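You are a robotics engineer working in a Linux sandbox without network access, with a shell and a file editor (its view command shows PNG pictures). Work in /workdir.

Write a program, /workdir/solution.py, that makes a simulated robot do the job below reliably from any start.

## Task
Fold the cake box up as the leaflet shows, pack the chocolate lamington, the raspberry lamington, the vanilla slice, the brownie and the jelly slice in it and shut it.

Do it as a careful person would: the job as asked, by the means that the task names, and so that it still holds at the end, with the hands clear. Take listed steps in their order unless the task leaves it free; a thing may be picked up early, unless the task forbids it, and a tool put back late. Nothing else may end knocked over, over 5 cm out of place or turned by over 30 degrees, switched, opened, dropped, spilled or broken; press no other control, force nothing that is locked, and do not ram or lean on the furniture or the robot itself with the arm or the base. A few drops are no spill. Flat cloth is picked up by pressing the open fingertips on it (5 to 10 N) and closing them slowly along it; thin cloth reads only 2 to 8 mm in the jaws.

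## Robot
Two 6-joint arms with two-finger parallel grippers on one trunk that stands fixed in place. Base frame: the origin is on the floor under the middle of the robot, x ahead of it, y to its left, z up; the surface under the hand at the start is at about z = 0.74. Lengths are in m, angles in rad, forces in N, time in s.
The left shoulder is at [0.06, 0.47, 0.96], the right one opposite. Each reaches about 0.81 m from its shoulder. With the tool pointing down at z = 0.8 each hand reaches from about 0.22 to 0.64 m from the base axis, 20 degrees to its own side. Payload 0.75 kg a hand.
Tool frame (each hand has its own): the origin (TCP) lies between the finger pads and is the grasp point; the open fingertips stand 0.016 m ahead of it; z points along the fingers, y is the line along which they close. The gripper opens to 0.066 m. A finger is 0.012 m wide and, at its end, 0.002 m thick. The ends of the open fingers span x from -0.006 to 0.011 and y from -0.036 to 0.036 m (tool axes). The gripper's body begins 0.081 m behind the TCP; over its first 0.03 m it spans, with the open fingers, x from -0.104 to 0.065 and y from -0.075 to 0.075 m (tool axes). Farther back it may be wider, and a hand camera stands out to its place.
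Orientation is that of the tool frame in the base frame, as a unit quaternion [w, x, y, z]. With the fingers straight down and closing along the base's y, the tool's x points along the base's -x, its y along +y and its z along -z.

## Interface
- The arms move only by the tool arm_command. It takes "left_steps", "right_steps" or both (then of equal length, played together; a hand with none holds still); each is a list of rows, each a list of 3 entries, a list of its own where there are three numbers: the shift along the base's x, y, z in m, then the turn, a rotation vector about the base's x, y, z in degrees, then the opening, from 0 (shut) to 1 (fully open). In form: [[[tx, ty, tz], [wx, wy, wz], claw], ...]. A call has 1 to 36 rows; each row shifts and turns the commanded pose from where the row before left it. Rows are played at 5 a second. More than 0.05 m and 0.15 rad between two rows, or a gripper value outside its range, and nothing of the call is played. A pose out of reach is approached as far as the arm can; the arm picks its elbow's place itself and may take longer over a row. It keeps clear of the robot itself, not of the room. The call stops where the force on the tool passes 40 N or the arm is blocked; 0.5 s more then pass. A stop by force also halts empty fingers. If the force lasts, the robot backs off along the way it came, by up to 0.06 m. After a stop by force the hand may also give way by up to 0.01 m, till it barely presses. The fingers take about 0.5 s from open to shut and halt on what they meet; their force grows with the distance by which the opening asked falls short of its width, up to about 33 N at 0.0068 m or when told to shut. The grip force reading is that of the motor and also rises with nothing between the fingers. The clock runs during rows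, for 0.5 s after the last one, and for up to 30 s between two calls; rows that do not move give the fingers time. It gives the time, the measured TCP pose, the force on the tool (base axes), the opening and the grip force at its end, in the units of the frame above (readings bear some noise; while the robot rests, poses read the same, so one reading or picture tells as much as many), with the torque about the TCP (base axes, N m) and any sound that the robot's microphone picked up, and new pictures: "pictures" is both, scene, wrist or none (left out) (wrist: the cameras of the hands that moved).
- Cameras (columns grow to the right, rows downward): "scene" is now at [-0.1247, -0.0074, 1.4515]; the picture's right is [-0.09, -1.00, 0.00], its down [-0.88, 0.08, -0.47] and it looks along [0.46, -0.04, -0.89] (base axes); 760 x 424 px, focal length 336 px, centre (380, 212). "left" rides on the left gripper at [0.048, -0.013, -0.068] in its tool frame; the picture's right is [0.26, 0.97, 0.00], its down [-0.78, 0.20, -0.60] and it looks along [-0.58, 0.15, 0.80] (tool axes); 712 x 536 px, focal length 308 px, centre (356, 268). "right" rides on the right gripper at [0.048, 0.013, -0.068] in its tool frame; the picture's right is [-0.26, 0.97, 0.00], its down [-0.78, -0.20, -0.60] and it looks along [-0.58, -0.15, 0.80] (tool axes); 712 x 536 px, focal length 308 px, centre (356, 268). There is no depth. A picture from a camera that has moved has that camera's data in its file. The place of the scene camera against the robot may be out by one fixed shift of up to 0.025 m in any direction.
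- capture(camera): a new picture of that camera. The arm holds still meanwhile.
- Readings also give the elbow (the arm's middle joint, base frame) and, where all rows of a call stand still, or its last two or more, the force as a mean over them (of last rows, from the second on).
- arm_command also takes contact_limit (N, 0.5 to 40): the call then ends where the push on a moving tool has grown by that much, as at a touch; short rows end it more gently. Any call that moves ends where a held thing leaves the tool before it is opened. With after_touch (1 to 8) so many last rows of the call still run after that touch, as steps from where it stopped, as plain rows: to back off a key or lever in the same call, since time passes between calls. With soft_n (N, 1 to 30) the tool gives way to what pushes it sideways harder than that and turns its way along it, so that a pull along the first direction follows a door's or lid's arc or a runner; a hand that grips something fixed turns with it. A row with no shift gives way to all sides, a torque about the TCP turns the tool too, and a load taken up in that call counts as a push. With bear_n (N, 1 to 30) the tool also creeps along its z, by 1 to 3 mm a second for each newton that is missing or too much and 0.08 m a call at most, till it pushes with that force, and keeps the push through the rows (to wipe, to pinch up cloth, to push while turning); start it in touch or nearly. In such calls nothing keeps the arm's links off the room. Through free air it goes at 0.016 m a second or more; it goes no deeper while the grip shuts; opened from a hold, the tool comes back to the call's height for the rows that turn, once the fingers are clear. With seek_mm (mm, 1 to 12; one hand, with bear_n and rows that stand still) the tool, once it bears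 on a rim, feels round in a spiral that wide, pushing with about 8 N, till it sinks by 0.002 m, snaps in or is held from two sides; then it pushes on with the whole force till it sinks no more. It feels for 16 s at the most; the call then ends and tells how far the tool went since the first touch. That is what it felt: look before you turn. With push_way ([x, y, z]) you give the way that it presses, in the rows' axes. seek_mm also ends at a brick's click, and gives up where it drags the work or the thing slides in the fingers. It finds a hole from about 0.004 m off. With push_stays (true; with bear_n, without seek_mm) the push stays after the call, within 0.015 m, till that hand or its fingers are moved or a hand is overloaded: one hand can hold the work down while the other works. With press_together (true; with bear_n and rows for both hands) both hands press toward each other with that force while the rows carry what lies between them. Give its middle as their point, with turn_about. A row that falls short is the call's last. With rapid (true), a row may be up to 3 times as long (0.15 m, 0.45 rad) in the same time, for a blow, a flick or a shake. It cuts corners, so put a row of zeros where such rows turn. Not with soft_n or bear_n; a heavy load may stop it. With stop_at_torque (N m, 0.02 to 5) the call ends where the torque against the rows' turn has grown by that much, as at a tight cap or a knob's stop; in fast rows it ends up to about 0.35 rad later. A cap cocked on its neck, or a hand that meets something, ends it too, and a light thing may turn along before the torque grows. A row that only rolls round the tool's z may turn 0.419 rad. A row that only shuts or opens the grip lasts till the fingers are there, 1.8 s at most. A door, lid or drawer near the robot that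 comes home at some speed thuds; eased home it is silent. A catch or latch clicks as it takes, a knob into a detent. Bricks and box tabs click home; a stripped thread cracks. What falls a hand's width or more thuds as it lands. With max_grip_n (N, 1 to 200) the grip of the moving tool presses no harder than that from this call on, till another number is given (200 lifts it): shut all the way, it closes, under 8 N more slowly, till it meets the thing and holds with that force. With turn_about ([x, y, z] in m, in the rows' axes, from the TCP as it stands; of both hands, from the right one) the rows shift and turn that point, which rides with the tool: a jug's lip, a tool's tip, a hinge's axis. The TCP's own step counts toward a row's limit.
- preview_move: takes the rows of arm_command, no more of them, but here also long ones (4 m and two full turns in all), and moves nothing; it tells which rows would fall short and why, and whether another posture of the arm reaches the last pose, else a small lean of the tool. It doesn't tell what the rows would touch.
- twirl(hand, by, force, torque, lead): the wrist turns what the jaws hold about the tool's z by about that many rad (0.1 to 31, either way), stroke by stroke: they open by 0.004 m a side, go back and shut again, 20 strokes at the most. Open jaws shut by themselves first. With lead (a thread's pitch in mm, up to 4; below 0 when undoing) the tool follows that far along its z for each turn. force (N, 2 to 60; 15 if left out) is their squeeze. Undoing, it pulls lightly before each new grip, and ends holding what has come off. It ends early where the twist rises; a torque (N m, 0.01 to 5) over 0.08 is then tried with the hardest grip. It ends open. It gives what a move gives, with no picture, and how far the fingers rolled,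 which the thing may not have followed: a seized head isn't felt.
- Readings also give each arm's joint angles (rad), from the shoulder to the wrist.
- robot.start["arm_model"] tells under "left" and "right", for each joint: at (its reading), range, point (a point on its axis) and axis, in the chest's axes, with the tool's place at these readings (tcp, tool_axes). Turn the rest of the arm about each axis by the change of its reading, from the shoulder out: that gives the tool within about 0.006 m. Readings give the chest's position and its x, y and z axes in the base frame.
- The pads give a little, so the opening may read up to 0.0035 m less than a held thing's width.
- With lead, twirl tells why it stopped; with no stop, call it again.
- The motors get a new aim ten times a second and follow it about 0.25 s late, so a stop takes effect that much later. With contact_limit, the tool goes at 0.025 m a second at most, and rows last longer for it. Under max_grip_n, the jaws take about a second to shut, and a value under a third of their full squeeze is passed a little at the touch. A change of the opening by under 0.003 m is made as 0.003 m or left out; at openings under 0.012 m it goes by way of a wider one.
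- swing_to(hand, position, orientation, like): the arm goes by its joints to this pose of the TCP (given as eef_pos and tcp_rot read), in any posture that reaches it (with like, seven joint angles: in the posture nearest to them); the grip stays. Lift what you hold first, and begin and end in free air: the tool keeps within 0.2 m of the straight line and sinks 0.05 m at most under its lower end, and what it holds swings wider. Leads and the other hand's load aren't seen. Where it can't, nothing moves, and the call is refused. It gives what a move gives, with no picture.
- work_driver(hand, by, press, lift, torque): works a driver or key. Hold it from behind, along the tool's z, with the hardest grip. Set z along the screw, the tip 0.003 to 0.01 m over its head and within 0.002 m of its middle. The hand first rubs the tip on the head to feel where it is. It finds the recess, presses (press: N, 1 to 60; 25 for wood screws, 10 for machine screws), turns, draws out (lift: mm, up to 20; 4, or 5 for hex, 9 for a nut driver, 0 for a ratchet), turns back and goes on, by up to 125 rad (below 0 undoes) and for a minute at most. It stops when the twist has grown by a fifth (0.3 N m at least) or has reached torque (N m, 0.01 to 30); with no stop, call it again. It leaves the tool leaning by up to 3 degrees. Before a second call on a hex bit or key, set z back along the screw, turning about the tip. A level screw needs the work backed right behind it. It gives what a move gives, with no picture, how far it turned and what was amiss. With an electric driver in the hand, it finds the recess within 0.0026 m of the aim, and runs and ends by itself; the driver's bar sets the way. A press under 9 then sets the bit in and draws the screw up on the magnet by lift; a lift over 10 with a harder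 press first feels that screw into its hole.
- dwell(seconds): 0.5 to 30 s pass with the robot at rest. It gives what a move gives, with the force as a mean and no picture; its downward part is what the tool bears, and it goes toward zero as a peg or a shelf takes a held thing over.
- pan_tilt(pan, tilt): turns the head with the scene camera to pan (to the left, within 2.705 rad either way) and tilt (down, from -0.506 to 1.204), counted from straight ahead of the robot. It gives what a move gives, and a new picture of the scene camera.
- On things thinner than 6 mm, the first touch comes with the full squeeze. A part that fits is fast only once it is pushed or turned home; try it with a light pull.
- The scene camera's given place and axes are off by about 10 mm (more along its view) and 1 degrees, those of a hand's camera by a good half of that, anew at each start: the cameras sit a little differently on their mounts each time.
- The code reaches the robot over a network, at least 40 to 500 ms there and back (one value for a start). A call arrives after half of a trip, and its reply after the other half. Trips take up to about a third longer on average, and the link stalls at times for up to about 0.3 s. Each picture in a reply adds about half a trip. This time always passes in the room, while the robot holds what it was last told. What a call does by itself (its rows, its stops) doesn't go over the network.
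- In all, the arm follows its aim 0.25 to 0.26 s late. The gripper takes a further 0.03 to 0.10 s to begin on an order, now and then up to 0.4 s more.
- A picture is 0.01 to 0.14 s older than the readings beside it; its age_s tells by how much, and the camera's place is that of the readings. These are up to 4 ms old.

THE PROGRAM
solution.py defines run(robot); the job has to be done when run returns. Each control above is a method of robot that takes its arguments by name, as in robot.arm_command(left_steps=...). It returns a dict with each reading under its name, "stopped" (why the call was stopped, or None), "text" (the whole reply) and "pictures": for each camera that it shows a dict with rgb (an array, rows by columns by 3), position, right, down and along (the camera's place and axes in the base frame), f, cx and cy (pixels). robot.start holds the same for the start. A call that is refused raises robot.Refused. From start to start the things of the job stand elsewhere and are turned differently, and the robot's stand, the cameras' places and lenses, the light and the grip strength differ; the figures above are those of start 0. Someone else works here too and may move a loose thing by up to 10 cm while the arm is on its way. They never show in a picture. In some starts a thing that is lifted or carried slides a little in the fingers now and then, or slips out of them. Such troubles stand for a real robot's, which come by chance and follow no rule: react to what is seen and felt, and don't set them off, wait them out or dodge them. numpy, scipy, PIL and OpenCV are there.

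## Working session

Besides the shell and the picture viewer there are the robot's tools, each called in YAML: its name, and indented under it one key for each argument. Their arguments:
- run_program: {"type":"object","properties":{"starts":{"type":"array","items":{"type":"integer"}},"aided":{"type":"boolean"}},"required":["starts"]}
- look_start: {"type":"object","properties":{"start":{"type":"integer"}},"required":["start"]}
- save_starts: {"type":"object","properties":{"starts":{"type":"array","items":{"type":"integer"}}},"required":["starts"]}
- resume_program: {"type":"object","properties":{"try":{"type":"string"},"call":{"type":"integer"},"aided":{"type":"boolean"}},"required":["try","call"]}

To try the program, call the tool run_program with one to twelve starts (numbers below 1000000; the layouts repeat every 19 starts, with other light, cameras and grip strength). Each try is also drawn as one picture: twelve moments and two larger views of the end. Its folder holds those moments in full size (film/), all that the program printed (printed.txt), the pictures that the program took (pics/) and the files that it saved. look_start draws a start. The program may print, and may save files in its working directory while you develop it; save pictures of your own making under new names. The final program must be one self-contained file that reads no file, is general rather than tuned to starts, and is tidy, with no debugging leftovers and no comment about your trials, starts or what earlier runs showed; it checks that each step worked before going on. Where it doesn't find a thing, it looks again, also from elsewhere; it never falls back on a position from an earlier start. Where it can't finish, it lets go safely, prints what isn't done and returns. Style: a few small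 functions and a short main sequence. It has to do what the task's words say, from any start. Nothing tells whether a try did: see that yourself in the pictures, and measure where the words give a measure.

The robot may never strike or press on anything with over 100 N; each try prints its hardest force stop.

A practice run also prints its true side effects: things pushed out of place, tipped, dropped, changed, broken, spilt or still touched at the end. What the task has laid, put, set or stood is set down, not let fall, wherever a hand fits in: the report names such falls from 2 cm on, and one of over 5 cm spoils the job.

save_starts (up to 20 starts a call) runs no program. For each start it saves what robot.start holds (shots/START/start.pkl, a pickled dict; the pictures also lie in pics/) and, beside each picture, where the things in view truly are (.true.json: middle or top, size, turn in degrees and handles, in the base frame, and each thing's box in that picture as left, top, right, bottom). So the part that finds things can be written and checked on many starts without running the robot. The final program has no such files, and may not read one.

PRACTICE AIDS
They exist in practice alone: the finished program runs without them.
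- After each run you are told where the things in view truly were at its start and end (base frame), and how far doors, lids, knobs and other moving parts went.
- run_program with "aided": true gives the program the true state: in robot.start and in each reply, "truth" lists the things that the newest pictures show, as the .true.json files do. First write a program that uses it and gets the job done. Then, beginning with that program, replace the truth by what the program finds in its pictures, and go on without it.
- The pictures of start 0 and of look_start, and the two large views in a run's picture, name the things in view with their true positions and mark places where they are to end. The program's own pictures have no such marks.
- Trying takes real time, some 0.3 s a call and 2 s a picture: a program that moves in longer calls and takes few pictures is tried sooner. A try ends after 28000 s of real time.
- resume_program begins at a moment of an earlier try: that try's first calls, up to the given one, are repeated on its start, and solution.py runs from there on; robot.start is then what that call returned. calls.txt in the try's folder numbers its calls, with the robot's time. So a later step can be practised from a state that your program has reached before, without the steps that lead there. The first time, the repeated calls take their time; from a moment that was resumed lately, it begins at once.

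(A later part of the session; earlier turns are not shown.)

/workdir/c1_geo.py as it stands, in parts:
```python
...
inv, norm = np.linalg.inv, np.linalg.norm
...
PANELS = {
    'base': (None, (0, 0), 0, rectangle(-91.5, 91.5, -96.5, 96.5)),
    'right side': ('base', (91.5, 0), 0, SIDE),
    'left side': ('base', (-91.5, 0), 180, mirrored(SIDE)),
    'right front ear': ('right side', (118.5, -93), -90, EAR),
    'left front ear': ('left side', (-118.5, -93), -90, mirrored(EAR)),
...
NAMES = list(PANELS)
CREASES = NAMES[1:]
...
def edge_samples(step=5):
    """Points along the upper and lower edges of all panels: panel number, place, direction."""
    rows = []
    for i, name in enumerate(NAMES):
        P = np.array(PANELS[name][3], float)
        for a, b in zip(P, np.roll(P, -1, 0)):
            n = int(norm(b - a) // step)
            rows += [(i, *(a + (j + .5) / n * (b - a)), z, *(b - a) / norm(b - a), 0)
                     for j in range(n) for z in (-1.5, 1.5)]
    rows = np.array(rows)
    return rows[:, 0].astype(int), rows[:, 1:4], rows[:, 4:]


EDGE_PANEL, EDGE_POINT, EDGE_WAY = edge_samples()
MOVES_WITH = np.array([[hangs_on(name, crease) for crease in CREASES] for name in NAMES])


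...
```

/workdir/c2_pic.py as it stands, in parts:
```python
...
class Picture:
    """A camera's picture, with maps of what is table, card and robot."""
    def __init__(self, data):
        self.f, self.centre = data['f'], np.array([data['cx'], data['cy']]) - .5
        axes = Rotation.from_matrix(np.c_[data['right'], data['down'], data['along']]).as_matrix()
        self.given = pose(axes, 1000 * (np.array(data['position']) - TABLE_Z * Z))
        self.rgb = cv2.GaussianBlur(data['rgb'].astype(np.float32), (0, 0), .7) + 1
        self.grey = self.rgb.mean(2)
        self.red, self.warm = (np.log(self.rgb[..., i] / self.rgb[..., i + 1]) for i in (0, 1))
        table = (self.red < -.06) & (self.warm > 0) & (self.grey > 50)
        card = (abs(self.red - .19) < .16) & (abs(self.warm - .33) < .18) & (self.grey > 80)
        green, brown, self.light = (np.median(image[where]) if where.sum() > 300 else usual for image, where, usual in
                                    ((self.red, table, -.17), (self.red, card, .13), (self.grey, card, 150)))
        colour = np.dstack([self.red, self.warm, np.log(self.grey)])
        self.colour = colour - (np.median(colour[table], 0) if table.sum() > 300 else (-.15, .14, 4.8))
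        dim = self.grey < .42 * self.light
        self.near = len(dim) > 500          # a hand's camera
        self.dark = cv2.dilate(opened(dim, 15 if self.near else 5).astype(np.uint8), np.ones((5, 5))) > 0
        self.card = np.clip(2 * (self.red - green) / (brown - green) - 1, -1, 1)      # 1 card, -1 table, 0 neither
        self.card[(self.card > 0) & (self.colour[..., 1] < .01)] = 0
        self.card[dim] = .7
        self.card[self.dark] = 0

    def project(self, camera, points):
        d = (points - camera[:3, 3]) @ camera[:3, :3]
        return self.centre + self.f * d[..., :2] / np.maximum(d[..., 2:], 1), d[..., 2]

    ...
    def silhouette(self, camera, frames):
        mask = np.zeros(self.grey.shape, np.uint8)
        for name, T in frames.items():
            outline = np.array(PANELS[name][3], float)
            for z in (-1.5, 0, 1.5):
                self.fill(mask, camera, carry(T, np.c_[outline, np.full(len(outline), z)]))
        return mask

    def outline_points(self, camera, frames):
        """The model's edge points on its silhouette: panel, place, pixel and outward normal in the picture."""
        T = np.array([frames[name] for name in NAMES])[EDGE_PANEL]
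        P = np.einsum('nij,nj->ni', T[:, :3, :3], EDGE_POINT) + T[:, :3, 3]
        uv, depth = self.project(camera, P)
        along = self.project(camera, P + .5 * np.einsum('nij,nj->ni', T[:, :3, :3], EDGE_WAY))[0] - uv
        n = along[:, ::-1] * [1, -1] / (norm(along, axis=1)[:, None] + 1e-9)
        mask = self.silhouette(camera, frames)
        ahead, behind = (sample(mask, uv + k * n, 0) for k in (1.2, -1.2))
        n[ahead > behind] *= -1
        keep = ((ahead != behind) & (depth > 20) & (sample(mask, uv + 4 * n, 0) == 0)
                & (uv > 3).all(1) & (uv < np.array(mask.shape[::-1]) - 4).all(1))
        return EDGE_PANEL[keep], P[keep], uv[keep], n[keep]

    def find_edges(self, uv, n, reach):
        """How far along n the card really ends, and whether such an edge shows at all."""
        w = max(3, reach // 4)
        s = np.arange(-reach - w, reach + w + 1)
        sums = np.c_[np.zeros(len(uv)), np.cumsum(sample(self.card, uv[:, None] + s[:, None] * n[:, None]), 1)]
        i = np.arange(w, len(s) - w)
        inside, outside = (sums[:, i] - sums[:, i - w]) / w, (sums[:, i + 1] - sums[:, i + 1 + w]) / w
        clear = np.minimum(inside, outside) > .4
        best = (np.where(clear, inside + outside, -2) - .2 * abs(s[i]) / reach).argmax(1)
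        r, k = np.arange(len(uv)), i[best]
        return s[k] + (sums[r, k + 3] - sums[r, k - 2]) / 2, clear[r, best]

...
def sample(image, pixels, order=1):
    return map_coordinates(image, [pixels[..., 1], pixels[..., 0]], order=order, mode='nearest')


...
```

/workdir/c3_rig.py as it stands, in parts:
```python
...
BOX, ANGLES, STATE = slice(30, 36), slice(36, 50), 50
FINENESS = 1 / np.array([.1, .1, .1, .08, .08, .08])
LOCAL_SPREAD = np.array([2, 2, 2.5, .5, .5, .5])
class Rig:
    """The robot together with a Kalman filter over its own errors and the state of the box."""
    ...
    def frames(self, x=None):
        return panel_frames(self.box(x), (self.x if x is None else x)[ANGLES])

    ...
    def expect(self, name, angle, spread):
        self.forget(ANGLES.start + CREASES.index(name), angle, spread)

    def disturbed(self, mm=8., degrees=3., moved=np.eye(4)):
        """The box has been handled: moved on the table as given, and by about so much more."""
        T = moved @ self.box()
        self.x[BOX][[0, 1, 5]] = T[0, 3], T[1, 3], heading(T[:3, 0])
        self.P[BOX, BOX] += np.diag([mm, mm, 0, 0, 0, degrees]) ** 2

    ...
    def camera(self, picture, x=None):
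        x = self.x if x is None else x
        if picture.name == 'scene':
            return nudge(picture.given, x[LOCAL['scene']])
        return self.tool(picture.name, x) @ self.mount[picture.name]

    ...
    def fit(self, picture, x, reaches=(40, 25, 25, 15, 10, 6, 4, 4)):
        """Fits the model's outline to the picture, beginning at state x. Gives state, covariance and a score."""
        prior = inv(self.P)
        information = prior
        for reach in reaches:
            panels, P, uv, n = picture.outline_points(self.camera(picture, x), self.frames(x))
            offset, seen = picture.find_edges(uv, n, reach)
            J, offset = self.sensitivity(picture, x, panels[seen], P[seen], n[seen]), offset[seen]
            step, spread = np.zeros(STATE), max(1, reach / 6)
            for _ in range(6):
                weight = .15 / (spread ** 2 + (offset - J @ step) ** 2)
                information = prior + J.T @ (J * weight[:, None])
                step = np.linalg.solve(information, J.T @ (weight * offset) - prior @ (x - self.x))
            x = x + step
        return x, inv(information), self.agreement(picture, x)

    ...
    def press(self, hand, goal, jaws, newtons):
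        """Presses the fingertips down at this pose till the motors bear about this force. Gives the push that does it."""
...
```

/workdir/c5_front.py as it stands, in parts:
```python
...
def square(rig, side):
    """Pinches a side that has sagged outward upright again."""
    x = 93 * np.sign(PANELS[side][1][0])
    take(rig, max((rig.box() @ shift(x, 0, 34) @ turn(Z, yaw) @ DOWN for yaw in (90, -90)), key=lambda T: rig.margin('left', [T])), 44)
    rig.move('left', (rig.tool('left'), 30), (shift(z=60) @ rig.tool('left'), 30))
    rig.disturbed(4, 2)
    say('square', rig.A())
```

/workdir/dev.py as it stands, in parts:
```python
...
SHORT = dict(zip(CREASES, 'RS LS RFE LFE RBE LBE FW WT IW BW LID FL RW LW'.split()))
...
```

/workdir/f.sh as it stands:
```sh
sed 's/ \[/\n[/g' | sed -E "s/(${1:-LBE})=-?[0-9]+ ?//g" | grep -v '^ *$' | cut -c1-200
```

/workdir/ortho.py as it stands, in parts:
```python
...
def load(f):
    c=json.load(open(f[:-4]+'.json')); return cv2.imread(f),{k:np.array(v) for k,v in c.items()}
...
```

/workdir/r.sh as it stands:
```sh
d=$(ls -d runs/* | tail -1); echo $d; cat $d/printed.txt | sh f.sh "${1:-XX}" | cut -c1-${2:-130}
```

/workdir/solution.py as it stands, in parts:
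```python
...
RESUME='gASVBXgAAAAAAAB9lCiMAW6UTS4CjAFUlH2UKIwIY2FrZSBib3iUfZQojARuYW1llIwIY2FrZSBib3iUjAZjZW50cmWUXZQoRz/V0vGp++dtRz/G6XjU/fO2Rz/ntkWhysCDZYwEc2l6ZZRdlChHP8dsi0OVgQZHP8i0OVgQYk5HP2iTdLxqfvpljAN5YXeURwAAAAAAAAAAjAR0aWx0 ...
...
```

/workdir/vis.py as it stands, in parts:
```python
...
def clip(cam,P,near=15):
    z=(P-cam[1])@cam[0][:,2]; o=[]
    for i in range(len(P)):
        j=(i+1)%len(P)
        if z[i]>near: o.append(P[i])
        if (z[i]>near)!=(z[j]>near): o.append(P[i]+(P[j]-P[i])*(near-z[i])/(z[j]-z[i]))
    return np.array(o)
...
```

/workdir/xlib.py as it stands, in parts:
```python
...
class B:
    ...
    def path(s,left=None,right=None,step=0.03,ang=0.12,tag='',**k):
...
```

resume_program:
  try: "055_start10"
  call: 558
  aided: true

```text
start 10: the program ran to its end; ended at 1467 s after 44 calls; force stops 0; side effects: none; picture: runs/058_start10/film.png
truly, at the start (base frame, m): cake box middle [0.409, 0.338, 0.741], turned 4.0 degrees; chocolate lamington middle [0.464, -0.157, 0.764], turned 58.0 degrees; cake box inside top [0.409, 0.34, 0.743], turned 4.0 degrees; raspberry lamington middle [0.505, -0.091, 0.764], turned 58.0 degrees; vanilla slice middle [0.392, -0.112, 0.763], turned 58.0 degrees; brownie middle [0.432, -0.047, 0.762], turned 58.0 degrees; jelly slice middle [0.327, -0.046, 0.763], turned 58.0 degrees; cake box front wall middle [0.418, 0.215, 0.741], turned to -0.0 degrees (shut 90.0, open 0.0); cake box wall top middle [0.42, 0.185, 0.741], turned to -0.0 degrees (shut 90.0, open 0.0); cake box left front ear middle [0.3, 0.207, 0.741], turned to -0.0 degrees (shut 90.0, open 0.0); cake box inner wall middle [0.423, 0.156, 0.741], turned to -0.0 degrees (shut 90.0, open 0.0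); cake box left side middle [0.291, 0.329, 0.741], turned to 0.0 degrees (shut 90.0, open 0.0); cake box right front ear middle [0.536, 0.225, 0.741], turned to -0.0 degrees (shut 90.0, open 0.0); cake box right side middle [0.526, 0.347, 0.741], turned to 0.0 degrees (shut 90.0, open 0.0); cake board middle [0.412, -0.08, 0.745], turned 58.0 degrees; cake box back wall middle [0.399, 0.461, 0.741], turned to -0.0 degrees (shut 90.0, open 0.0)
truly, at the end (base frame, m): cake box back wall middle [0.344, 0.269, 0.768], turned to 87.8 degrees (shut 90.0, open 0.0)
truly, parts that move: cake box front wall turns from 90 (shut) to 0 (open) degrees: -0 at the start, -0 to 90.5 on the way, 89.6 at the end; cake box wall top turns from 90 (shut) to 0 (open) degrees: -0 at the start, -0 to 78.7 on the way, 78.7 at the end; cake box left front ear turns from 90 (shut) to 0 (open) degrees: -0 at the start, -0 to 89.6 on the way, 89.6 at the end; cake box inner wall turns from 90 (shut) to 0 (open) degrees: -0 at the start, -0 to 100.4 on the way, 100.4 at the end; cake box left side turns from 90 (shut) to 0 (open) degrees: 0 at the start, 0 to 90.6 on the way, 90.1 at the end; cake box right front ear turns from 90 (shut) to 0 (open) degrees: -0 at the start, -0 to -0 on the way, -0 at the end; cake box right side turns from 90 (shut) to 0 (open) degrees: 0 at the start, 0 to 89.6 on the way, 89.6 at the end; cake box back wall turns from 90 (shut) to 0 (open) degrees: -0 at the start, -0 to 90.5 on the way, 87.8 at the end
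 [ 4.0 4.0 1.0 1.0 -3.0 -2.0 579](-1,-85,105 w66 g0 F-4,-9,3 b-0,-2,-1 y-1 RS=88 LS=90 RFE=90 LFE=90 RBE=89 LBE=90 FW=90 WT=79 IW=100 BW=88 LID=71 FL=87 RW=91 LW=100) [ 4.0 3.0 1.0 2.0 -4.0 -1.0 580](-2,-79,98 w66 g0 F-3,-8,3 b-0,-2,-1 y-1 RS=88 LS=90 RFE=90 LFE=90 RBE=89 LBE=89 FW=90 WT=79 IW=100 BW=87 LID=71 FL=109 RW=91 LW=100) [ 3.0 5.0 -2.0 5.0 -4.0 -2.0 581](-5,-77,95 w66 g0 F-3,-8,1 b1,-3,-1 y0 RS=88 LS=90 RFE=90 LFE=90 RBE=90 LBE=90 FW=90 WT=79 IW=100 BW=90 LID=66 FL=117 RW=91 LW=100) [ 2.0 5.0 -4.0 5.0 -7.0 -5.0 582](-5,-76,89 w66 g0 F-0,-1,2 b2,-3,-1 y0 RS=88 LS=90 RFE=90 LFE=90 RBE=90 LBE=90 FW=90 WT=79 IW=100 BW=90 LID=66 FL=122 RW=91 LW=100) [ 2.0 6.0 -3.0 6.0 -4.0 -2.0 583](-6,-80,78 w66 g0 F1,-0,2 b2,-3,-1 y0 RS=88 LS=90 RFE=90 LFE=90 RBE=90 LBE=90 FW=90 WT=79 IW=100 BW=90 LID=70 FL=117 RW=91 LW=100) [ 1.0 4.0 -2.0 3.0 -3.0 -2.0 584](-3,-83,70 w66 g0 F-0,-2,3 b2,-3,-1 y0 RS=88 LS=90 RFE=90 LFE=90 RBE=90 LBE=90 FW=90 WT=79 IW=100 BW=88 LID=76 FL=114 RW=91 LW=100) [ 1.0 3.0 -2.0 1.0 -3.0 -3.0 585](-1,-85,65 w66 g0 F0,-1,2 b3,-3,-1 y0 RS=88 LS=90 RFE=90 LFE=90 RBE=89 LBE=89 FW=90 WT=79 IW=100 BW=87 LID=81 FL=109 RW=91 LW=100) [ 0.0 3.0 -2.0 3.0 -3.0 -2.0 586](-3,-87,62 w66 g0 F2,2,-0 b3,-3,-1 y0 RS=88 LS=90 RFE=90 LFE=90 RBE=89 LBE=89 FW=90 WT=79 IW=100 BW=87 LID=82 FL=106 RW=91 LW=100) [ -9.0 -14.0 1.0 -13.0 15.0 10.0 587](13,-117,50 w66 g0 F4,6,-5 b4,-1,-1 y0 RS=88 LS=90 RFE=90 LFE=90 RBE=89 LBE=89 FW=90 WT=79 IW=100 BW=87 LID=83 FL=92 RW=91 LW=100)let  [588](9,-115,115 w66 g0 F0,0,-4 b4,-1,-1 y0 RS=88 LS=90 RFE=90 LFE=90 RBE=89 LBE=89 FW=90 WT=79 IW=100 BW=87 LID=83 FL=92 RW=91 LW=100) [589](6,74,47 w62 g0 F-3,4,4 b2,-8,-1 y0 RS=88 LS=90 RFE=90 LFE=90 RBE=93 LBE=90 FW=90 WT=79 IW=100 BW=90 LID=89 FL=91 RW=91 LW=100) [590](7,-72,77 w66 g0 F1,0,3 b2,-8,-1 y0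 RS=88 LS=90 RFE=90 LFE=90 RBE=93 LBE=90 FW=90 WT=79 IW=100 BW=90 LID=89 FL=91 RW=91 LW=100) [591](4,-76,53 w66 g0 F-4,-6,22 b2,-8,-1 y0 RS=88 LS=90 RFE=90 LFE=90 RBE=90 LBE=90 FW=90 WT=79 IW=100 BW=88 LID=94 FL=86 RW=91 LW=100) [594](5,-73,63 w66 g0 F1,0,-4 b3,-8,-1 y0 RS=88 LS=90 RFE=90 LFE=90 RBE=90 LBE=90 FW=90 WT=79 IW=100 BW=88 LID=94 FL=86 RW=91 LW=100) [595](8,-158,124 w66 g0 F5,6,-3 b3,-8,-1 y0 RS=88 LS=90 RFE=90 LFE=90 RBE=90 LBE=90 FW=90 WT=79 IW=100 BW=88 LID=94 FL=86 RW=91 LW=100)RS=90 LS=90 RFE=90 LFE=90 RBE=90 LBE=90 FW=90 WT=79 IW=100 BW=88 LID=94 FL=86 RW=91 LW=100
RS=90 LS=90 RFE=90 LFE=90 RBE=90 LBE=90 FW=90 WT=79 IW=100 BW=88 LID=94 FL=86 RW=91 LW=100
real 249 calls 602
```

```bash
cd /workdir; cat o1.txt | sed -E 's/(RS|LS|RFE|LFE|FW|WT|IW|RBE|LBE|RW|LW)=[0-9]+ //g'; sh r.sh 'RS|LS|RFE|LFE|FW|WT|IW|RBE|LBE|RW|LW' 150 | head -16
```

```text
(0,0,0,0,0,0) .4 END BW=91 LID=87 FL=92 {}
(0,0,0,0,0,0) .8 END BW=91 LID=87 FL=92 {}
(0,3,3,0,-3,-3) .4 END BW=75 LID=52 FL=50 {}
(0,3,3,0,-3,-3) .8 END BW=91 LID=87 FL=92 {}
(0,-3,-3,0,3,3) .4 END BW=62 LID=47 FL=77 {}
(0,-3,-3,0,3,3) .8 END BW=85 LID=55 FL=13 {}
(0,3,-3,0,-3,3) .4 END BW=91 LID=87 FL=92 {}
(0,3,-3,0,-3,3) .8 END BW=91 LID=92 FL=-91 {}
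(0,-3,3,0,3,-3) .4 END BW=91 LID=87 FL=92 {}
(0,-3,3,0,3,-3) .8 END BW=91 LID=87 FL=92 {}
runs/058_start10
03:10:22
stop 45 
[564](2,-103,38 w66 g0 F-3,-6,3 b-1,-0,-1 y0 BW=23 FL=66 )
[569](1,248,158 w66 g0 F6,2,-1 b-1,-0,-1 y0 BW=23 LID=3 FL=66 )
[570](-1,117,172 w66 g0 F-2,2,2 b-1,-0,-1 y0 BW=23 LID=8 FL=66 )
[571](1,88,123 w66 g0 F1,2,3 b-1,-0,-1 y0 BW=90 LID=22 FL=66 )
[572](-0,82,78 w66 g1 F1,1,5 b-1,-0,-1 y0 BW=90 LID=42 FL=66 )
[574](0,74,61 w66 g1 F-3,2,5 b-1,-0,-1 y0 BW=90 LID=61 FL=66 )
[ 1.0 -4.0 5.0 -3.0 -2.0 1.0 576](3,-109,131 w66 g0 F-5,-6,1 b-1,-0,-1 y0 BW=90 LID=66 FL=66 )
[ 3.0 -5.0 6.0 -2.0 -1.0 1.0 577](2,-100,114 w66 g0 F-3,-4,3 b-1,-0,-1 y0 BW=90 LID=69 FL=66 )
[ 2.0 -3.0 5.0 1.0 -1.0 -0.0 578](-1,-93,108 w66 g0 F-3,-6,2 b-0,-2,-1 y-1 BW=90 LID=68 FL=66 )
[ 4.0 4.0 1.0 1.0 -3.0 -2.0 579](-1,-85,105 w66 g0 F-4,-9,3 b-0,-2,-1 y-1 BW=88 LID=71 FL=87 )
[ 4.0 3.0 1.0 2.0 -4.0 -1.0 580](-2,-79,98 w66 g0 F-3,-8,3 b-0,-2,-1 y-1 BW=87 LID=71 FL=109 )
[ 3.0 5.0 -2.0 5.0 -4.0 -2.0 581](-5,-77,95 w66 g0 F-3,-8,1 b1,-3,-1 y0 BW=90 LID=66 FL=117 )
[ 2.0 5.0 -4.0 5.0 -7.0 -5.0 582](-5,-76,89 w66 g0 F-0,-1,2 b2,-3,-1 y0 BW=90 LID=66 FL=122 )
```

View /workdir/runs/058_start10/film.png

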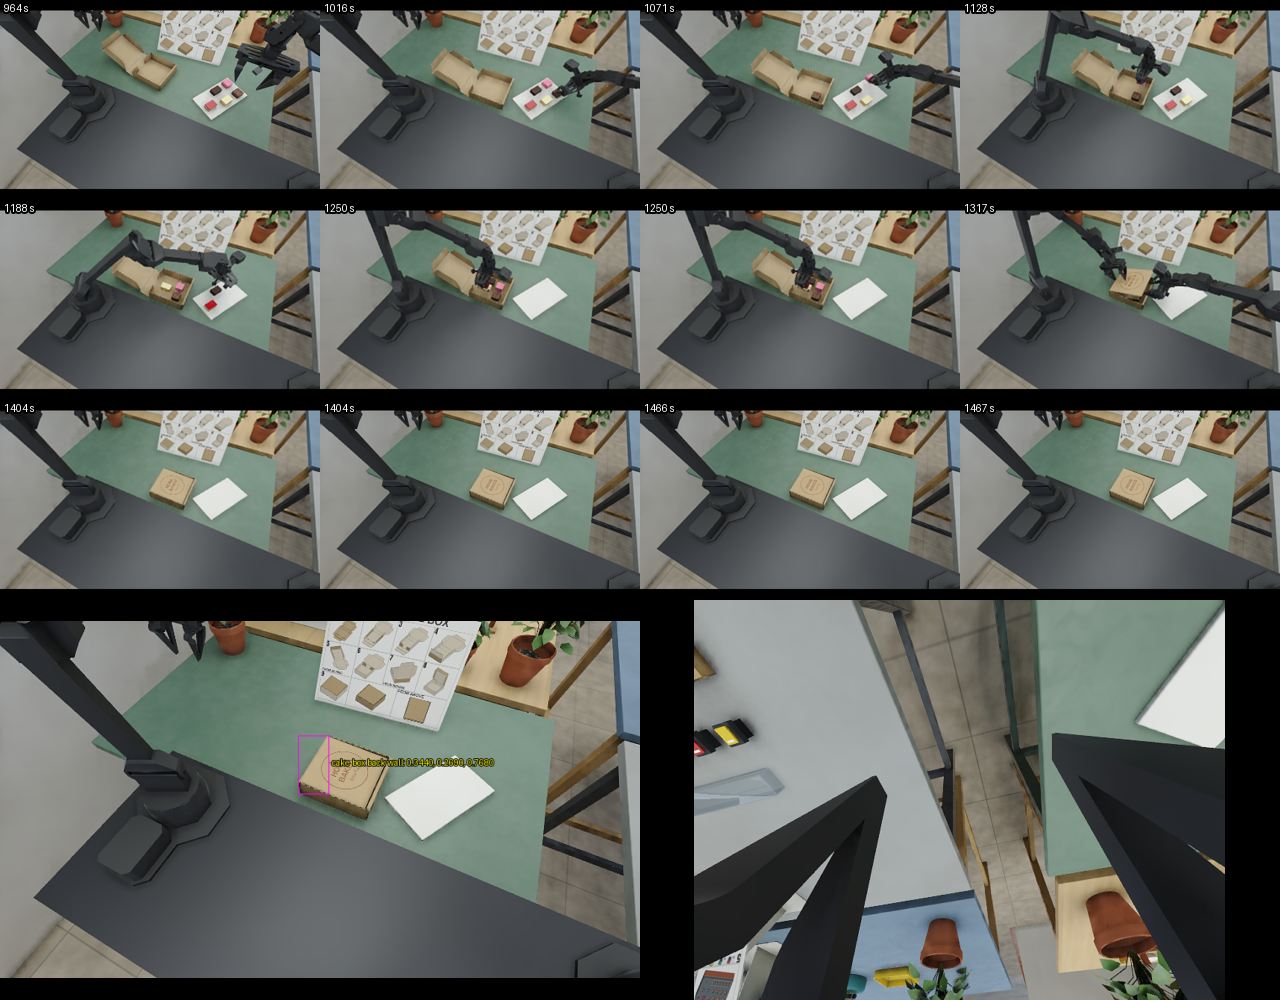

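```bash
cd /workdir
cat v0.py mont.py; python3 - <<'E'
import glob,pickle,sys
sys.path.insert(0,'.')
for d in sorted(glob.glob('runs/0[3-5]*')):
    try: am,L=pickle.load(open(d+'/looks.pkl','rb'))
    except Exception as e: continue
    print(d[5:8],' '.join(f"{l['n']}{l['camera'][0]}" for l in L))
E
du -sh runs; df -h . | tail -1
```

```text
import glob,pickle,json,sys
exec(''.join(open(f).read() for f in sorted(glob.glob('/workdir/c[0-9]_*.py'))))
np.set_printoptions(precision=2, suppress=True, linewidth=200)
def shot(n,cam):
    S=pickle.load(open(f'shots/{n}/start.pkl','rb')); T=json.load(open(f'shots/{n}/pics/000_{cam}.true.json')); T=T if isinstance(T,list) else T.get('things',T)
    p=Picture(S['pictures'][cam]); p.name=cam
    return S,p,{t['name']:t for t in T}
import sys,numpy as np,cv2
# usage: mont.py out cols rot scale files...
out,cols,rot,sc=sys.argv[1],int(sys.argv[2]),int(sys.argv[3]),float(sys.argv[4])
ims=[]
for f in sys.argv[5:]:
    im=cv2.imread(f)
    if rot and 'scene' not in f: im=im[::-1,::-1].copy()
    im=cv2.resize(im,None,fx=sc,fy=sc,interpolation=cv2.INTER_CUBIC if sc>1 else cv2.INTER_AREA)
    cv2.putText(im,f.split('/')[-1],(5,18),0,0.6,(0,255,255),2); ims.append(im)
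H=max(i.shape[0] for i in ims);W=max(i.shape[1] for i in ims)
ims=[cv2.copyMakeBorder(i,0,H-i.shape[0],0,W-i.shape[1],0) for i in ims]
while len(ims)%cols: ims.append(ims[0]*0)
cv2.imwrite(out,np.vstack([np.hstack(ims[i:i+cols]) for i in range(0,len(ims),cols)]))
030 2l 4l 11l 13l 16l 35l 37l 48l
031 2l 4l 9l 26l 31l 48l 53l 76l 81l
031 2l 4l 9l 27l 32l 49l 54l 73l 78l
032 2l 4l 11l 13l 18l 33l 44l 46l 59l 61l 73l 75l 80l 82l 85l 107l 109l 122l
033 2l 4l 11l 13l 16l 32l 37l 48l 50l 65l
034 
035 
035 
036 2l 4l 10l 12l 17l 30l 32l 47l 49l 64l
037 66l 73l 75l 79l 98l
038 66l 72l 74l 79l 90l 92l 102l 104l 117l 119l 125l 128r
039 126l 129r 148l 152r 170l 173s 183l 196l
040 198l 215l 224l 238l 252l 254l 267l
041 198l 242l
042 128l 130l 143l 145l 157l 174l
043 182l 199l 223l
044 182l 198l 231l
045 
046 242l 250l 252l 264l 275l 292l 293s
047 242l 250l 252l 264l 274l 292l 295l 323l 324s
048 
049 295l 320l 322l 349l 360l 362l 388l 389s
050 322l 346l 357l 359l 383l 384s
051 387s 388s 398l 401r 403r 407r 412r 420r 435l 440l 450l 466r 469r 479r 495l 500l 509l 522r 527r 534r 547l 549l 556s 563l 568l 579s 584l 589l 599l 610l 615l 625l 637s
052 639l
053 639r 644l 655s 662s 665l
054 322l 338l 350l 373l 376s 377s 388l 391r 396r 401r 411r 424l 427l 437l 452r 457r 467r 481l 485l 492l 505r 510r 520r 533l 538l 548l 561l 563s 567l 569s 573l 575s 579l 581s 585l 587s 591l 593s
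055 376s 377s 388l 391r 395r 400r 410r 421r 426r 429r 437r 449r 454l 457l 467l 477l 481l 484l 490l 502l 507l 510l 520l 531l 535l 538l 548l 558l 561r 566l 605s
056 606s
057 588r 589l 591r 593r 595r 597r 599r 601r 603r
058 561r 566l 599s 602s
1.2G	runs
/dev/vda        252G  2.7G   79G   4% /
```

```bash
cd /workdir; cat > lk.py <<'E'
import glob,pickle,sys
exec(open('v0.py').read()); RESUME=''; exec(open('dev.py').read())
START=pickle.load(open('shots/10/start.pkl','rb'))
_L={}
def looks(run):
    if run not in _L: _L[run]=pickle.load(open(glob.glob(f'runs/{run:03d}_*')[0]+'/looks.pkl','rb'))
    return _L[run]
def load(run,n):
    am,L=looks(run); l=[l for l in L if l['n']==n][0]
    class R: start={**START,**l['now'],'arm_model':am}
    rig=Rig(R); rig.x,rig.P,rig.mount=l['x'].copy(),l['P'].copy(),l['mount']
    p=Picture(l['now']['pictures'][l['camera']]); p.name=l['camera']; p.raw=l['now']['pictures'][l['camera']]['rgb']
    a=np.array([l['T'].get('cake box '+c,{'now':0})['now'] for c in CREASES]); b=l['T']['cake box']
    return rig,p,a,np.r_[1000*np.array(b['centre'][:2]),b['yaw']]
def sheet(ims,cols,sc=1.,out='a.png'):
    ims=[cv2.resize(i,None,fx=sc,fy=sc,interpolation=cv2.INTER_AREA) for i in ims]
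    H=max(i.shape[0] for i in ims);W=max(i.shape[1] for i in ims)
    ims=[cv2.copyMakeBorder(i,0,H-i.shape[0],0,W-i.shape[1],0) for i in ims]; ims+=[ims[0]*0]*(-len(ims)%cols)
    cv2.imwrite(out,np.vstack([np.hstack(ims[i:i+cols]) for i in range(0,len(ims),cols)]))
E
python3 - <<'E'
exec(open('lk.py').read())
ims=[]
for r,n in ((36,30),(36,64),(42,174),(44,182),(47,274),(50,346)):
    rig,p,a,b=load(r,n); print(r,n,a.round()); ims.append(np.ascontiguousarray(p.raw[::-1,::-1,::-1]))
sheet(ims,3,.75)
E
```

```text
36 30 [ 0.  0. 12.  0.  0.  0.  0.  0.  0. -0.  0.  0.  0.  0.]
36 64 [82.  1. -2.  1. -1.  0.  1.  1.  1. -0.  0.  0.  0.  0.]
42 174 [ 73.  86.  76.  85.  -1. -10.  52.   1.   1.  -0.   0.   0.   0.   1.]
44 182 [ 84.  86.  82.  84.  -1. -10.  51.   1.   1.   0.   0.   0.   0.   1.]
47 274 [ 89.  89.  90.  90.  84.  85.  90.  78. 101.   0.  -0.   0.   0.   1.]
50 346 [ 89.  91.  90.  90.  83.  87.  90.  78. 101.  27.  -1.  98.  91.   1.]
```

View /workdir/a.png

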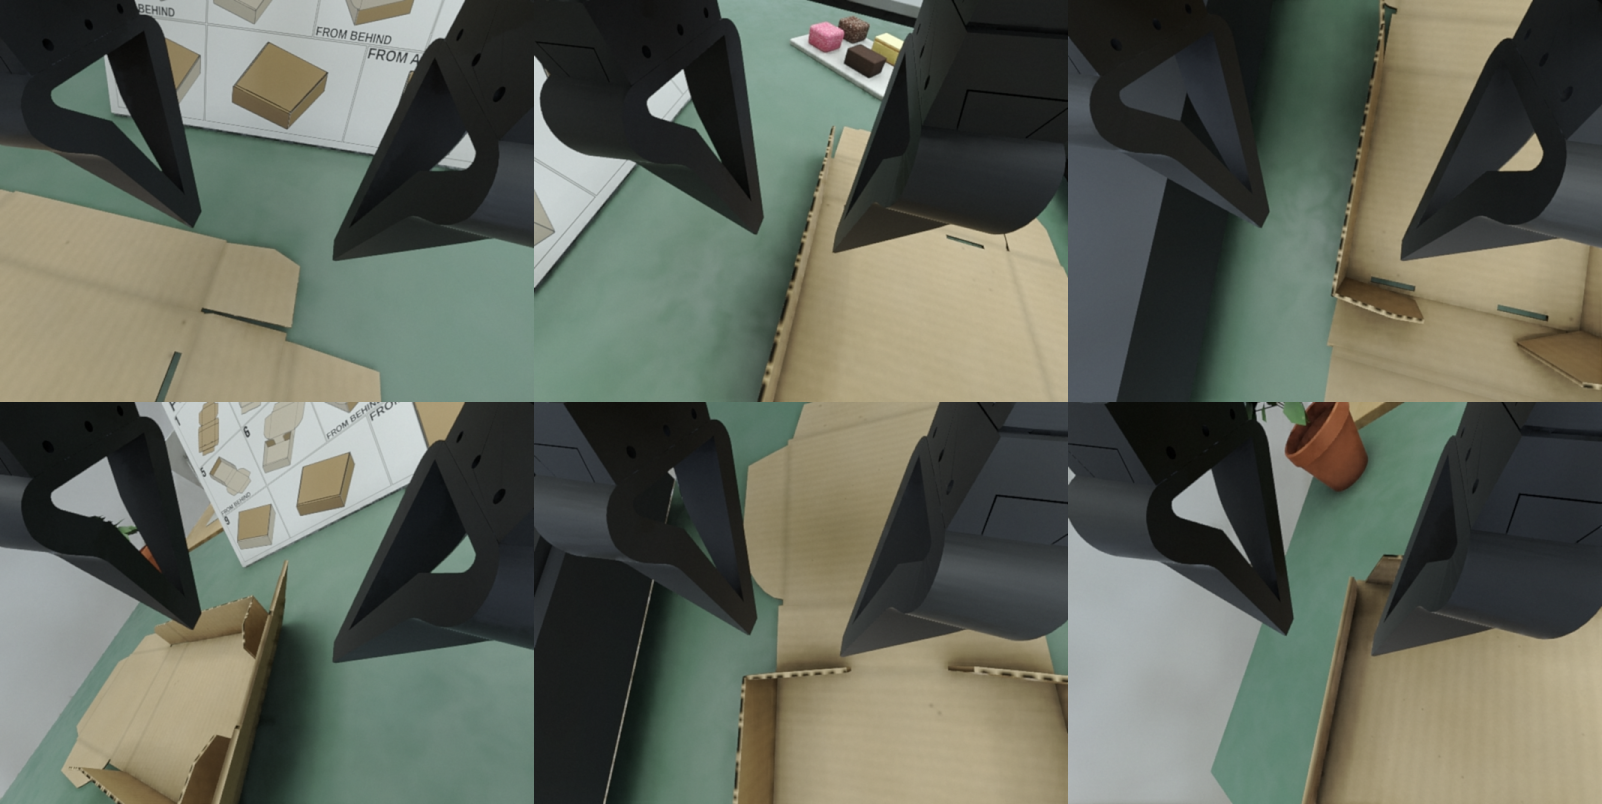

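```bash
cd /workdir; python3 - <<'E'
s=open('c1_geo.py').read()
s=s.replace("""    \"\"\"Points along the upper and lower edges of all panels: panel number, place, direction.\"\"\"""","""    \"\"\"Points along the edges of all panels, on both faces and between them: panel number, place, direction.\"\"\"""")
s=s.replace("for j in range(n) for z in (-1.5, 1.5)]","for j in range(n) for z in (-1.5, 0, 1.5)]")
s=s.replace("""EDGE_PANEL, EDGE_POINT, EDGE_WAY = edge_samples()
""","""EDGE_PANEL, EDGE_POINT, EDGE_WAY = edge_samples()
PANEL_MASKS = [cv2.fillPoly(np.zeros((800, 800), np.uint8), [np.round(PANELS[name][3]).astype(np.int32) + 400], 1) for name in NAMES]
""")
open('c1_geo.py','w').write(s)

s=open('c2_pic.py').read()
s=s.replace("""        self.card[self.dark] = 0
""","""        self.card[self.dark] = 0
        slope = np.hypot(*np.gradient(np.log(self.grey)))
        self.on_card = cv2.erode(cv2.blur(self.card, (3, 3)), np.ones((7, 7) if self.near else (3, 3))) > .3
        self.busy = cv2.GaussianBlur(np.tanh(slope / .06), (0, 0), 1.5 if self.near else .6) * self.on_card
""")
a=s.index("    def outline_points"); b=s.index("    def find_edges")
s=s[:a]+'''    def depth(self, camera, frames, pixels):
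        """How far from the camera the model's nearest panel lies at these pixels."""
        rays, nearest = np.c_[(pixels - self.centre) / self.f, np.ones(len(pixels))], np.full(len(pixels), np.inf)
        for name, mask in zip(NAMES, PANEL_MASKS):
            C = inv(frames[name]) @ camera
            way = rays @ C[:3, :3].T
            t = -C[2, 3] / (way[:, 2] + 1e-9)
            u, v = np.clip(C[:2, 3] + t[:, None] * way[:, :2] + 400.5, 0, 799).astype(int).T
            nearest = np.where((mask[v, u] > 0) & (t > 15), np.minimum(nearest, t), nearest)
        return nearest

    def edge_points(self, camera, frames):
        """The model's edge points that show: panel, place, pixel, outward normal, and whether card lies behind them."""
        T = np.array([frames[name] for name in NAMES])[EDGE_PANEL]
        P = np.einsum('nij,nj->ni', T[:, :3, :3], EDGE_POINT) + T[:, :3, 3]
        uv, depth = self.project(camera, P)
        along = self.project(camera, P + .5 * np.einsum('nij,nj->ni', T[:, :3, :3], EDGE_WAY))[0] - uv
        n = along[:, ::-1] * [1, -1] / (norm(along, axis=1)[:, None] + 1e-9)
        mask = self.silhouette(camera, frames)
        ahead, behind = (sample(mask, uv + k * n, 0) for k in (1.2, -1.2))
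        n[ahead > behind] *= -1
        within = (depth > 20) & (uv > 3).all(1) & (uv < np.array(mask.shape[::-1]) - 4).all(1)
        outer = within & (EDGE_POINT[:, 2] != 0) & (ahead != behind) & (sample(mask, uv + 4 * n, 0) == 0)
        inner = within & (EDGE_POINT[:, 2] == 0) & (sample(self.on_card, uv, 0) > 0)
        step = n[inner] * (1 + 2.5 * self.f / depth[inner, None])
        here, *sides = (self.depth(camera, frames, uv[inner] + k * step) - depth[inner] for k in (0, 1, -1))
        inner[inner] = (here > -4) & (np.max(sides, 0) > 12) & (np.max(sides, 0) < 500)
        keep = outer | inner
        return EDGE_PANEL[keep], P[keep], uv[keep], n[keep], inner[keep]

    def find_seams(self, uv, n, reach):
        """How far along n an edge of card shows against other card, and whether one does."""
        s = np.arange(-reach - 1, reach + 1.5, .5)
        busy = sample(self.busy, uv[:, None] + s[:, None] * n[:, None])
        best = (busy * (1 - .3 * abs(s) / reach)).argmax(1)
        peak = np.maximum(0, busy - .7 * busy[np.arange(len(uv)), best, None]) * (abs(s - s[best, None]) < 5)
        return peak @ s / (peak.sum(1) + 1e-9), (busy.max(1) > .3) & (abs(s[best]) <= reach)

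'''+s[b:]
open('c2_pic.py','w').write(s)

s=open('c3_rig.py').read()
s=s.replace("""            panels, P, uv, n = picture.outline_points(self.camera(picture, x), self.frames(x))
            offset, seen = picture.find_edges(uv, n, reach)
""","""            panels, P, uv, n, inner = picture.edge_points(self.camera(picture, x), self.frames(x))
            offset, seen = picture.find_edges(uv, n, reach)
            offset[inner], seen[inner] = picture.find_seams(uv[inner], n[inner], reach)
            seen[inner] &= reach <= INNER
""")
s=s.replace("FINENESS = 1 /","INNER = 15\nFINENESS = 1 /")
open('c3_rig.py','w').write(s)
E
cat >> lk.py <<'E'
def draw(rig,p,x=None,label=''):
    im=np.ascontiguousarray(p.raw[...,::-1]); x=rig.x if x is None else x
    if p.name=='scene': im=cv2.resize(im,None,fx=2,fy=2,interpolation=cv2.INTER_CUBIC)
    _,P,uv,n,inner=p.edge_points(rig.camera(p,x),rig.frames(x))
    for u,i in zip(uv,inner): cv2.circle(im,tuple(np.round((u*2+.5) if p.name=='scene' else u).astype(int)),1 if p.name=='scene' else 2,(255,0,0) if i else (255,0,255),-1)
    if p.name!='scene': im=im[::-1,::-1].copy()
    else: im=im[150:686,250:962].copy()
    cv2.putText(im,label,(4,22),0,.7,(0,255,255),2); return im
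E
cat > v5.py <<'E'
exec(open('lk.py').read())
import time
rng=np.random.default_rng(0); ims=[]
for r,n in ((36,30),(36,32),(36,49),(36,64),(38,102),(38,117),(39,173),(42,143),(42,174),(44,182),(44,198),(44,231),(47,274),(47,292),(47,324),(50,346),(50,383),(54,338),(55,376),(56,606),(58,599)):
    rig,p,a,b=load(r,n); x0,P0=rig.x.copy(),rig.P.copy(); act=abs(a)>4; out=''
    for INNER in (0,15):
        E=[]; rng=np.random.default_rng(1)
        for k in range(4):
            rig.x,rig.P=x0.copy(),P0.copy()
            if abs(b[:2]-rig.x[BOX][:2]).max()>25: rig.x[BOX][[0,1,5]]=b
            for c,v,on in zip(CREASES,a,act): rig.expect(c,v+on*4*rng.normal(),5 if on else .7)
            rig.disturbed(1,.3); t=time.time(); x,P,s=rig.fit(p,rig.x); t=time.time()-t; E.append(x[ANGLES]-a)
        sd=np.sqrt(np.diag(P)[ANGLES]); E=np.sqrt(np.mean(np.square(E),0))
        print(r,n,p.name[0],INNER,f'{s:.2f} {t:.1f}s',' '.join(f'{SHORT[c]}{e:.0f}/{d:.0f}' for c,e,d,on in zip(CREASES,E,sd,act) if on))
    ims.append(draw(rig,p,x,f'{r} {n}'))
sheet(ims[5:17],4,.56)
E
python3 v5.py
```

```text
36 30 l 0 0.95 0.1s RFE2/2
36 30 l 15 0.95 0.1s RFE2/2
36 32 l 0 0.92 0.1s RFE1/2
36 32 l 15 0.92 0.1s RFE1/2
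36 49 l 0 0.95 0.1s RS1/2 RFE1/2
36 49 l 15 0.95 0.1s RS0/2 RFE1/2
36 64 l 0 0.93 0.1s RS2/1
36 64 l 15 0.93 0.1s RS2/1
38 102 l 0 0.94 0.1s RS1/5 LS2/3 LFE3/4
38 102 l 15 0.94 0.1s RS1/5 LS2/3 LFE3/4
38 117 l 0 0.96 0.1s RS1/4 LS1/1 LFE4/1 LBE4/5
38 117 l 15 0.96 0.1s RS2/4 LS2/1 LFE3/1 LBE4/5
39 173 s 0 0.99 0.1s RS1/2 LS3/5 RFE4/5 LFE3/5 LBE4/5
39 173 s 15 0.99 0.1s RS1/2 LS2/2 RFE3/2 LFE1/3 LBE4/4
42 143 l 0 0.93 0.1s RS2/2 LS3/5 RFE5/2 LFE3/5 LBE4/5
42 143 l 15 0.93 0.1s RS2/2 LS3/5 RFE2/1 LFE3/5 LBE4/5
42 174 l 0 0.92 0.1s RS1/5 LS2/1 RFE4/5 LFE3/5 LBE4/2 FW2/5
42 174 l 15 0.90 0.1s RS2/2 LS2/1 RFE6/1 LFE2/1 LBE5/1 FW2/5
44 182 l 0 0.99 0.1s RS0/2 LS2/1 RFE4/5 LFE3/5 LBE5/5 FW0/1
44 182 l 15 0.99 0.1s RS1/2 LS1/1 RFE3/2 LFE2/3 LBE2/1 FW1/1
44 198 l 0 0.99 0.1s RS3/2 LS3/5 RFE4/3 LFE3/5 LBE4/5 FW1/2 WT1/3
44 198 l 15 0.99 0.1s RS3/2 LS2/4 RFE5/1 LFE1/1 LBE4/5 FW1/1 WT1/2
44 231 l 0 0.99 0.1s RS1/2 LS3/5 RFE4/5 LFE3/5 LBE4/5 FW3/3 WT3/4 IW2/4
44 231 l 15 0.99 0.1s RS1/2 LS3/5 RFE4/5 LFE3/5 LBE4/5 FW4/3 WT2/4 IW2/4
47 274 l 0 0.96 0.1s RS1/5 LS0/1 RFE4/5 LFE3/5 RBE3/5 LBE4/4 FW2/5 WT3/5 IW3/5
47 274 l 15 0.97 0.1s RS1/5 LS0/1 RFE4/5 LFE3/5 RBE4/1 LBE2/1 FW2/5 WT3/5 IW3/5
47 292 l 0 0.98 0.1s RS1/2 LS2/1 RFE4/5 LFE4/5 RBE2/3 LBE4/5 FW1/2 WT2/5 IW3/5 BW2/1
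47 292 l 15 0.98 0.1s RS1/2 LS2/1 RFE4/5 LFE3/5 RBE1/1 LBE1/1 FW1/2 WT2/5 IW3/5 BW2/1
47 324 s 0 0.99 0.1s RS1/2 LS3/5 RFE4/5 LFE3/5 RBE2/4 LBE4/5 FW1/3 WT3/5 IW3/5 BW0/1 RW4/4
47 324 s 15 0.99 0.1s RS1/2 LS1/2 RFE4/4 LFE2/5 RBE1/2 LBE2/3 FW0/1 WT3/5 IW3/5 BW0/1 RW4/4
50 346 l 0 0.99 0.1s RS1/5 LS3/5 RFE4/5 LFE3/5 RBE3/5 LBE4/5 FW2/5 WT3/5 IW3/5 BW2/2 FL2/1 RW2/2
50 346 l 15 0.99 0.1s RS1/5 LS3/5 RFE4/5 LFE3/5 RBE3/5 LBE4/5 FW2/5 WT3/5 IW3/5 BW2/2 FL2/1 RW2/2
50 383 l 0 0.92 0.1s RS1/5 LS3/5 RFE4/5 LFE3/5 RBE3/5 LBE4/5 FW2/5 WT3/5 IW3/5 BW3/2 FL4/1 RW3/5 LW4/1
50 383 l 15 0.92 0.1s RS1/5 LS3/5 RFE4/5 LFE3/5 RBE3/5 LBE4/5 FW2/5 WT3/5 IW3/5 BW3/2 FL4/1 RW3/5 LW4/1
54 338 l 0 0.98 0.1s RS2/3 LS3/5 RFE4/5 LFE3/5 RBE3/5 LBE4/5 FW2/5 WT3/5 IW3/5 BW2/2 FL5/5 RW2/4
54 338 l 15 0.99 0.1s RS1/2 LS3/5 RFE4/5 LFE3/5 RBE1/2 LBE4/3 FW2/5 WT3/5 IW3/5 BW2/2 FL4/3 RW2/3
55 376 s 0 0.99 0.1s RS3/2 LS3/5 RFE4/5 LFE3/5 RBE2/4 LBE4/5 FW2/3 WT3/5 IW3/5 BW1/1 FL2/3 RW4/2 LW3/5
55 376 s 15 0.99 0.1s RS3/2 LS0/2 RFE5/4 LFE3/4 RBE1/3 LBE3/3 FW1/1 WT3/5 IW3/5 BW1/1 FL2/3 RW4/3 LW2/2
56 606 s 0 0.97 0.1s RS1/2 LS3/5 RFE4/5 LFE3/5 RBE3/4 LBE4/5 FW1/2 WT3/5 IW3/5 BW2/2 LID2/2 FL4/5 RW5/3 LW3/5
56 606 s 15 0.97 0.1s RS1/2 LS1/1 RFE4/5 LFE4/4 RBE1/2 LBE3/3 FW1/1 WT3/5 IW3/5 BW1/2 LID1/2 FL1/2 RW5/3 LW2/3
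58 599 s 0 0.99 0.1s RS0/2 LS3/5 RFE4/5 LFE3/5 RBE3/5 LBE4/5 FW3/2 WT3/5 IW3/5 BW1/1 LID4/5 FL5/5 RW3/5 LW3/5
58 599 s 15 0.99 0.1s RS1/2 LS2/2 RFE5/5 LFE4/4 RBE3/5 LBE4/5 FW8/1 WT3/5 IW3/5 BW3/1 LID5/5 FL4/5 RW3/5 LW3/5
```

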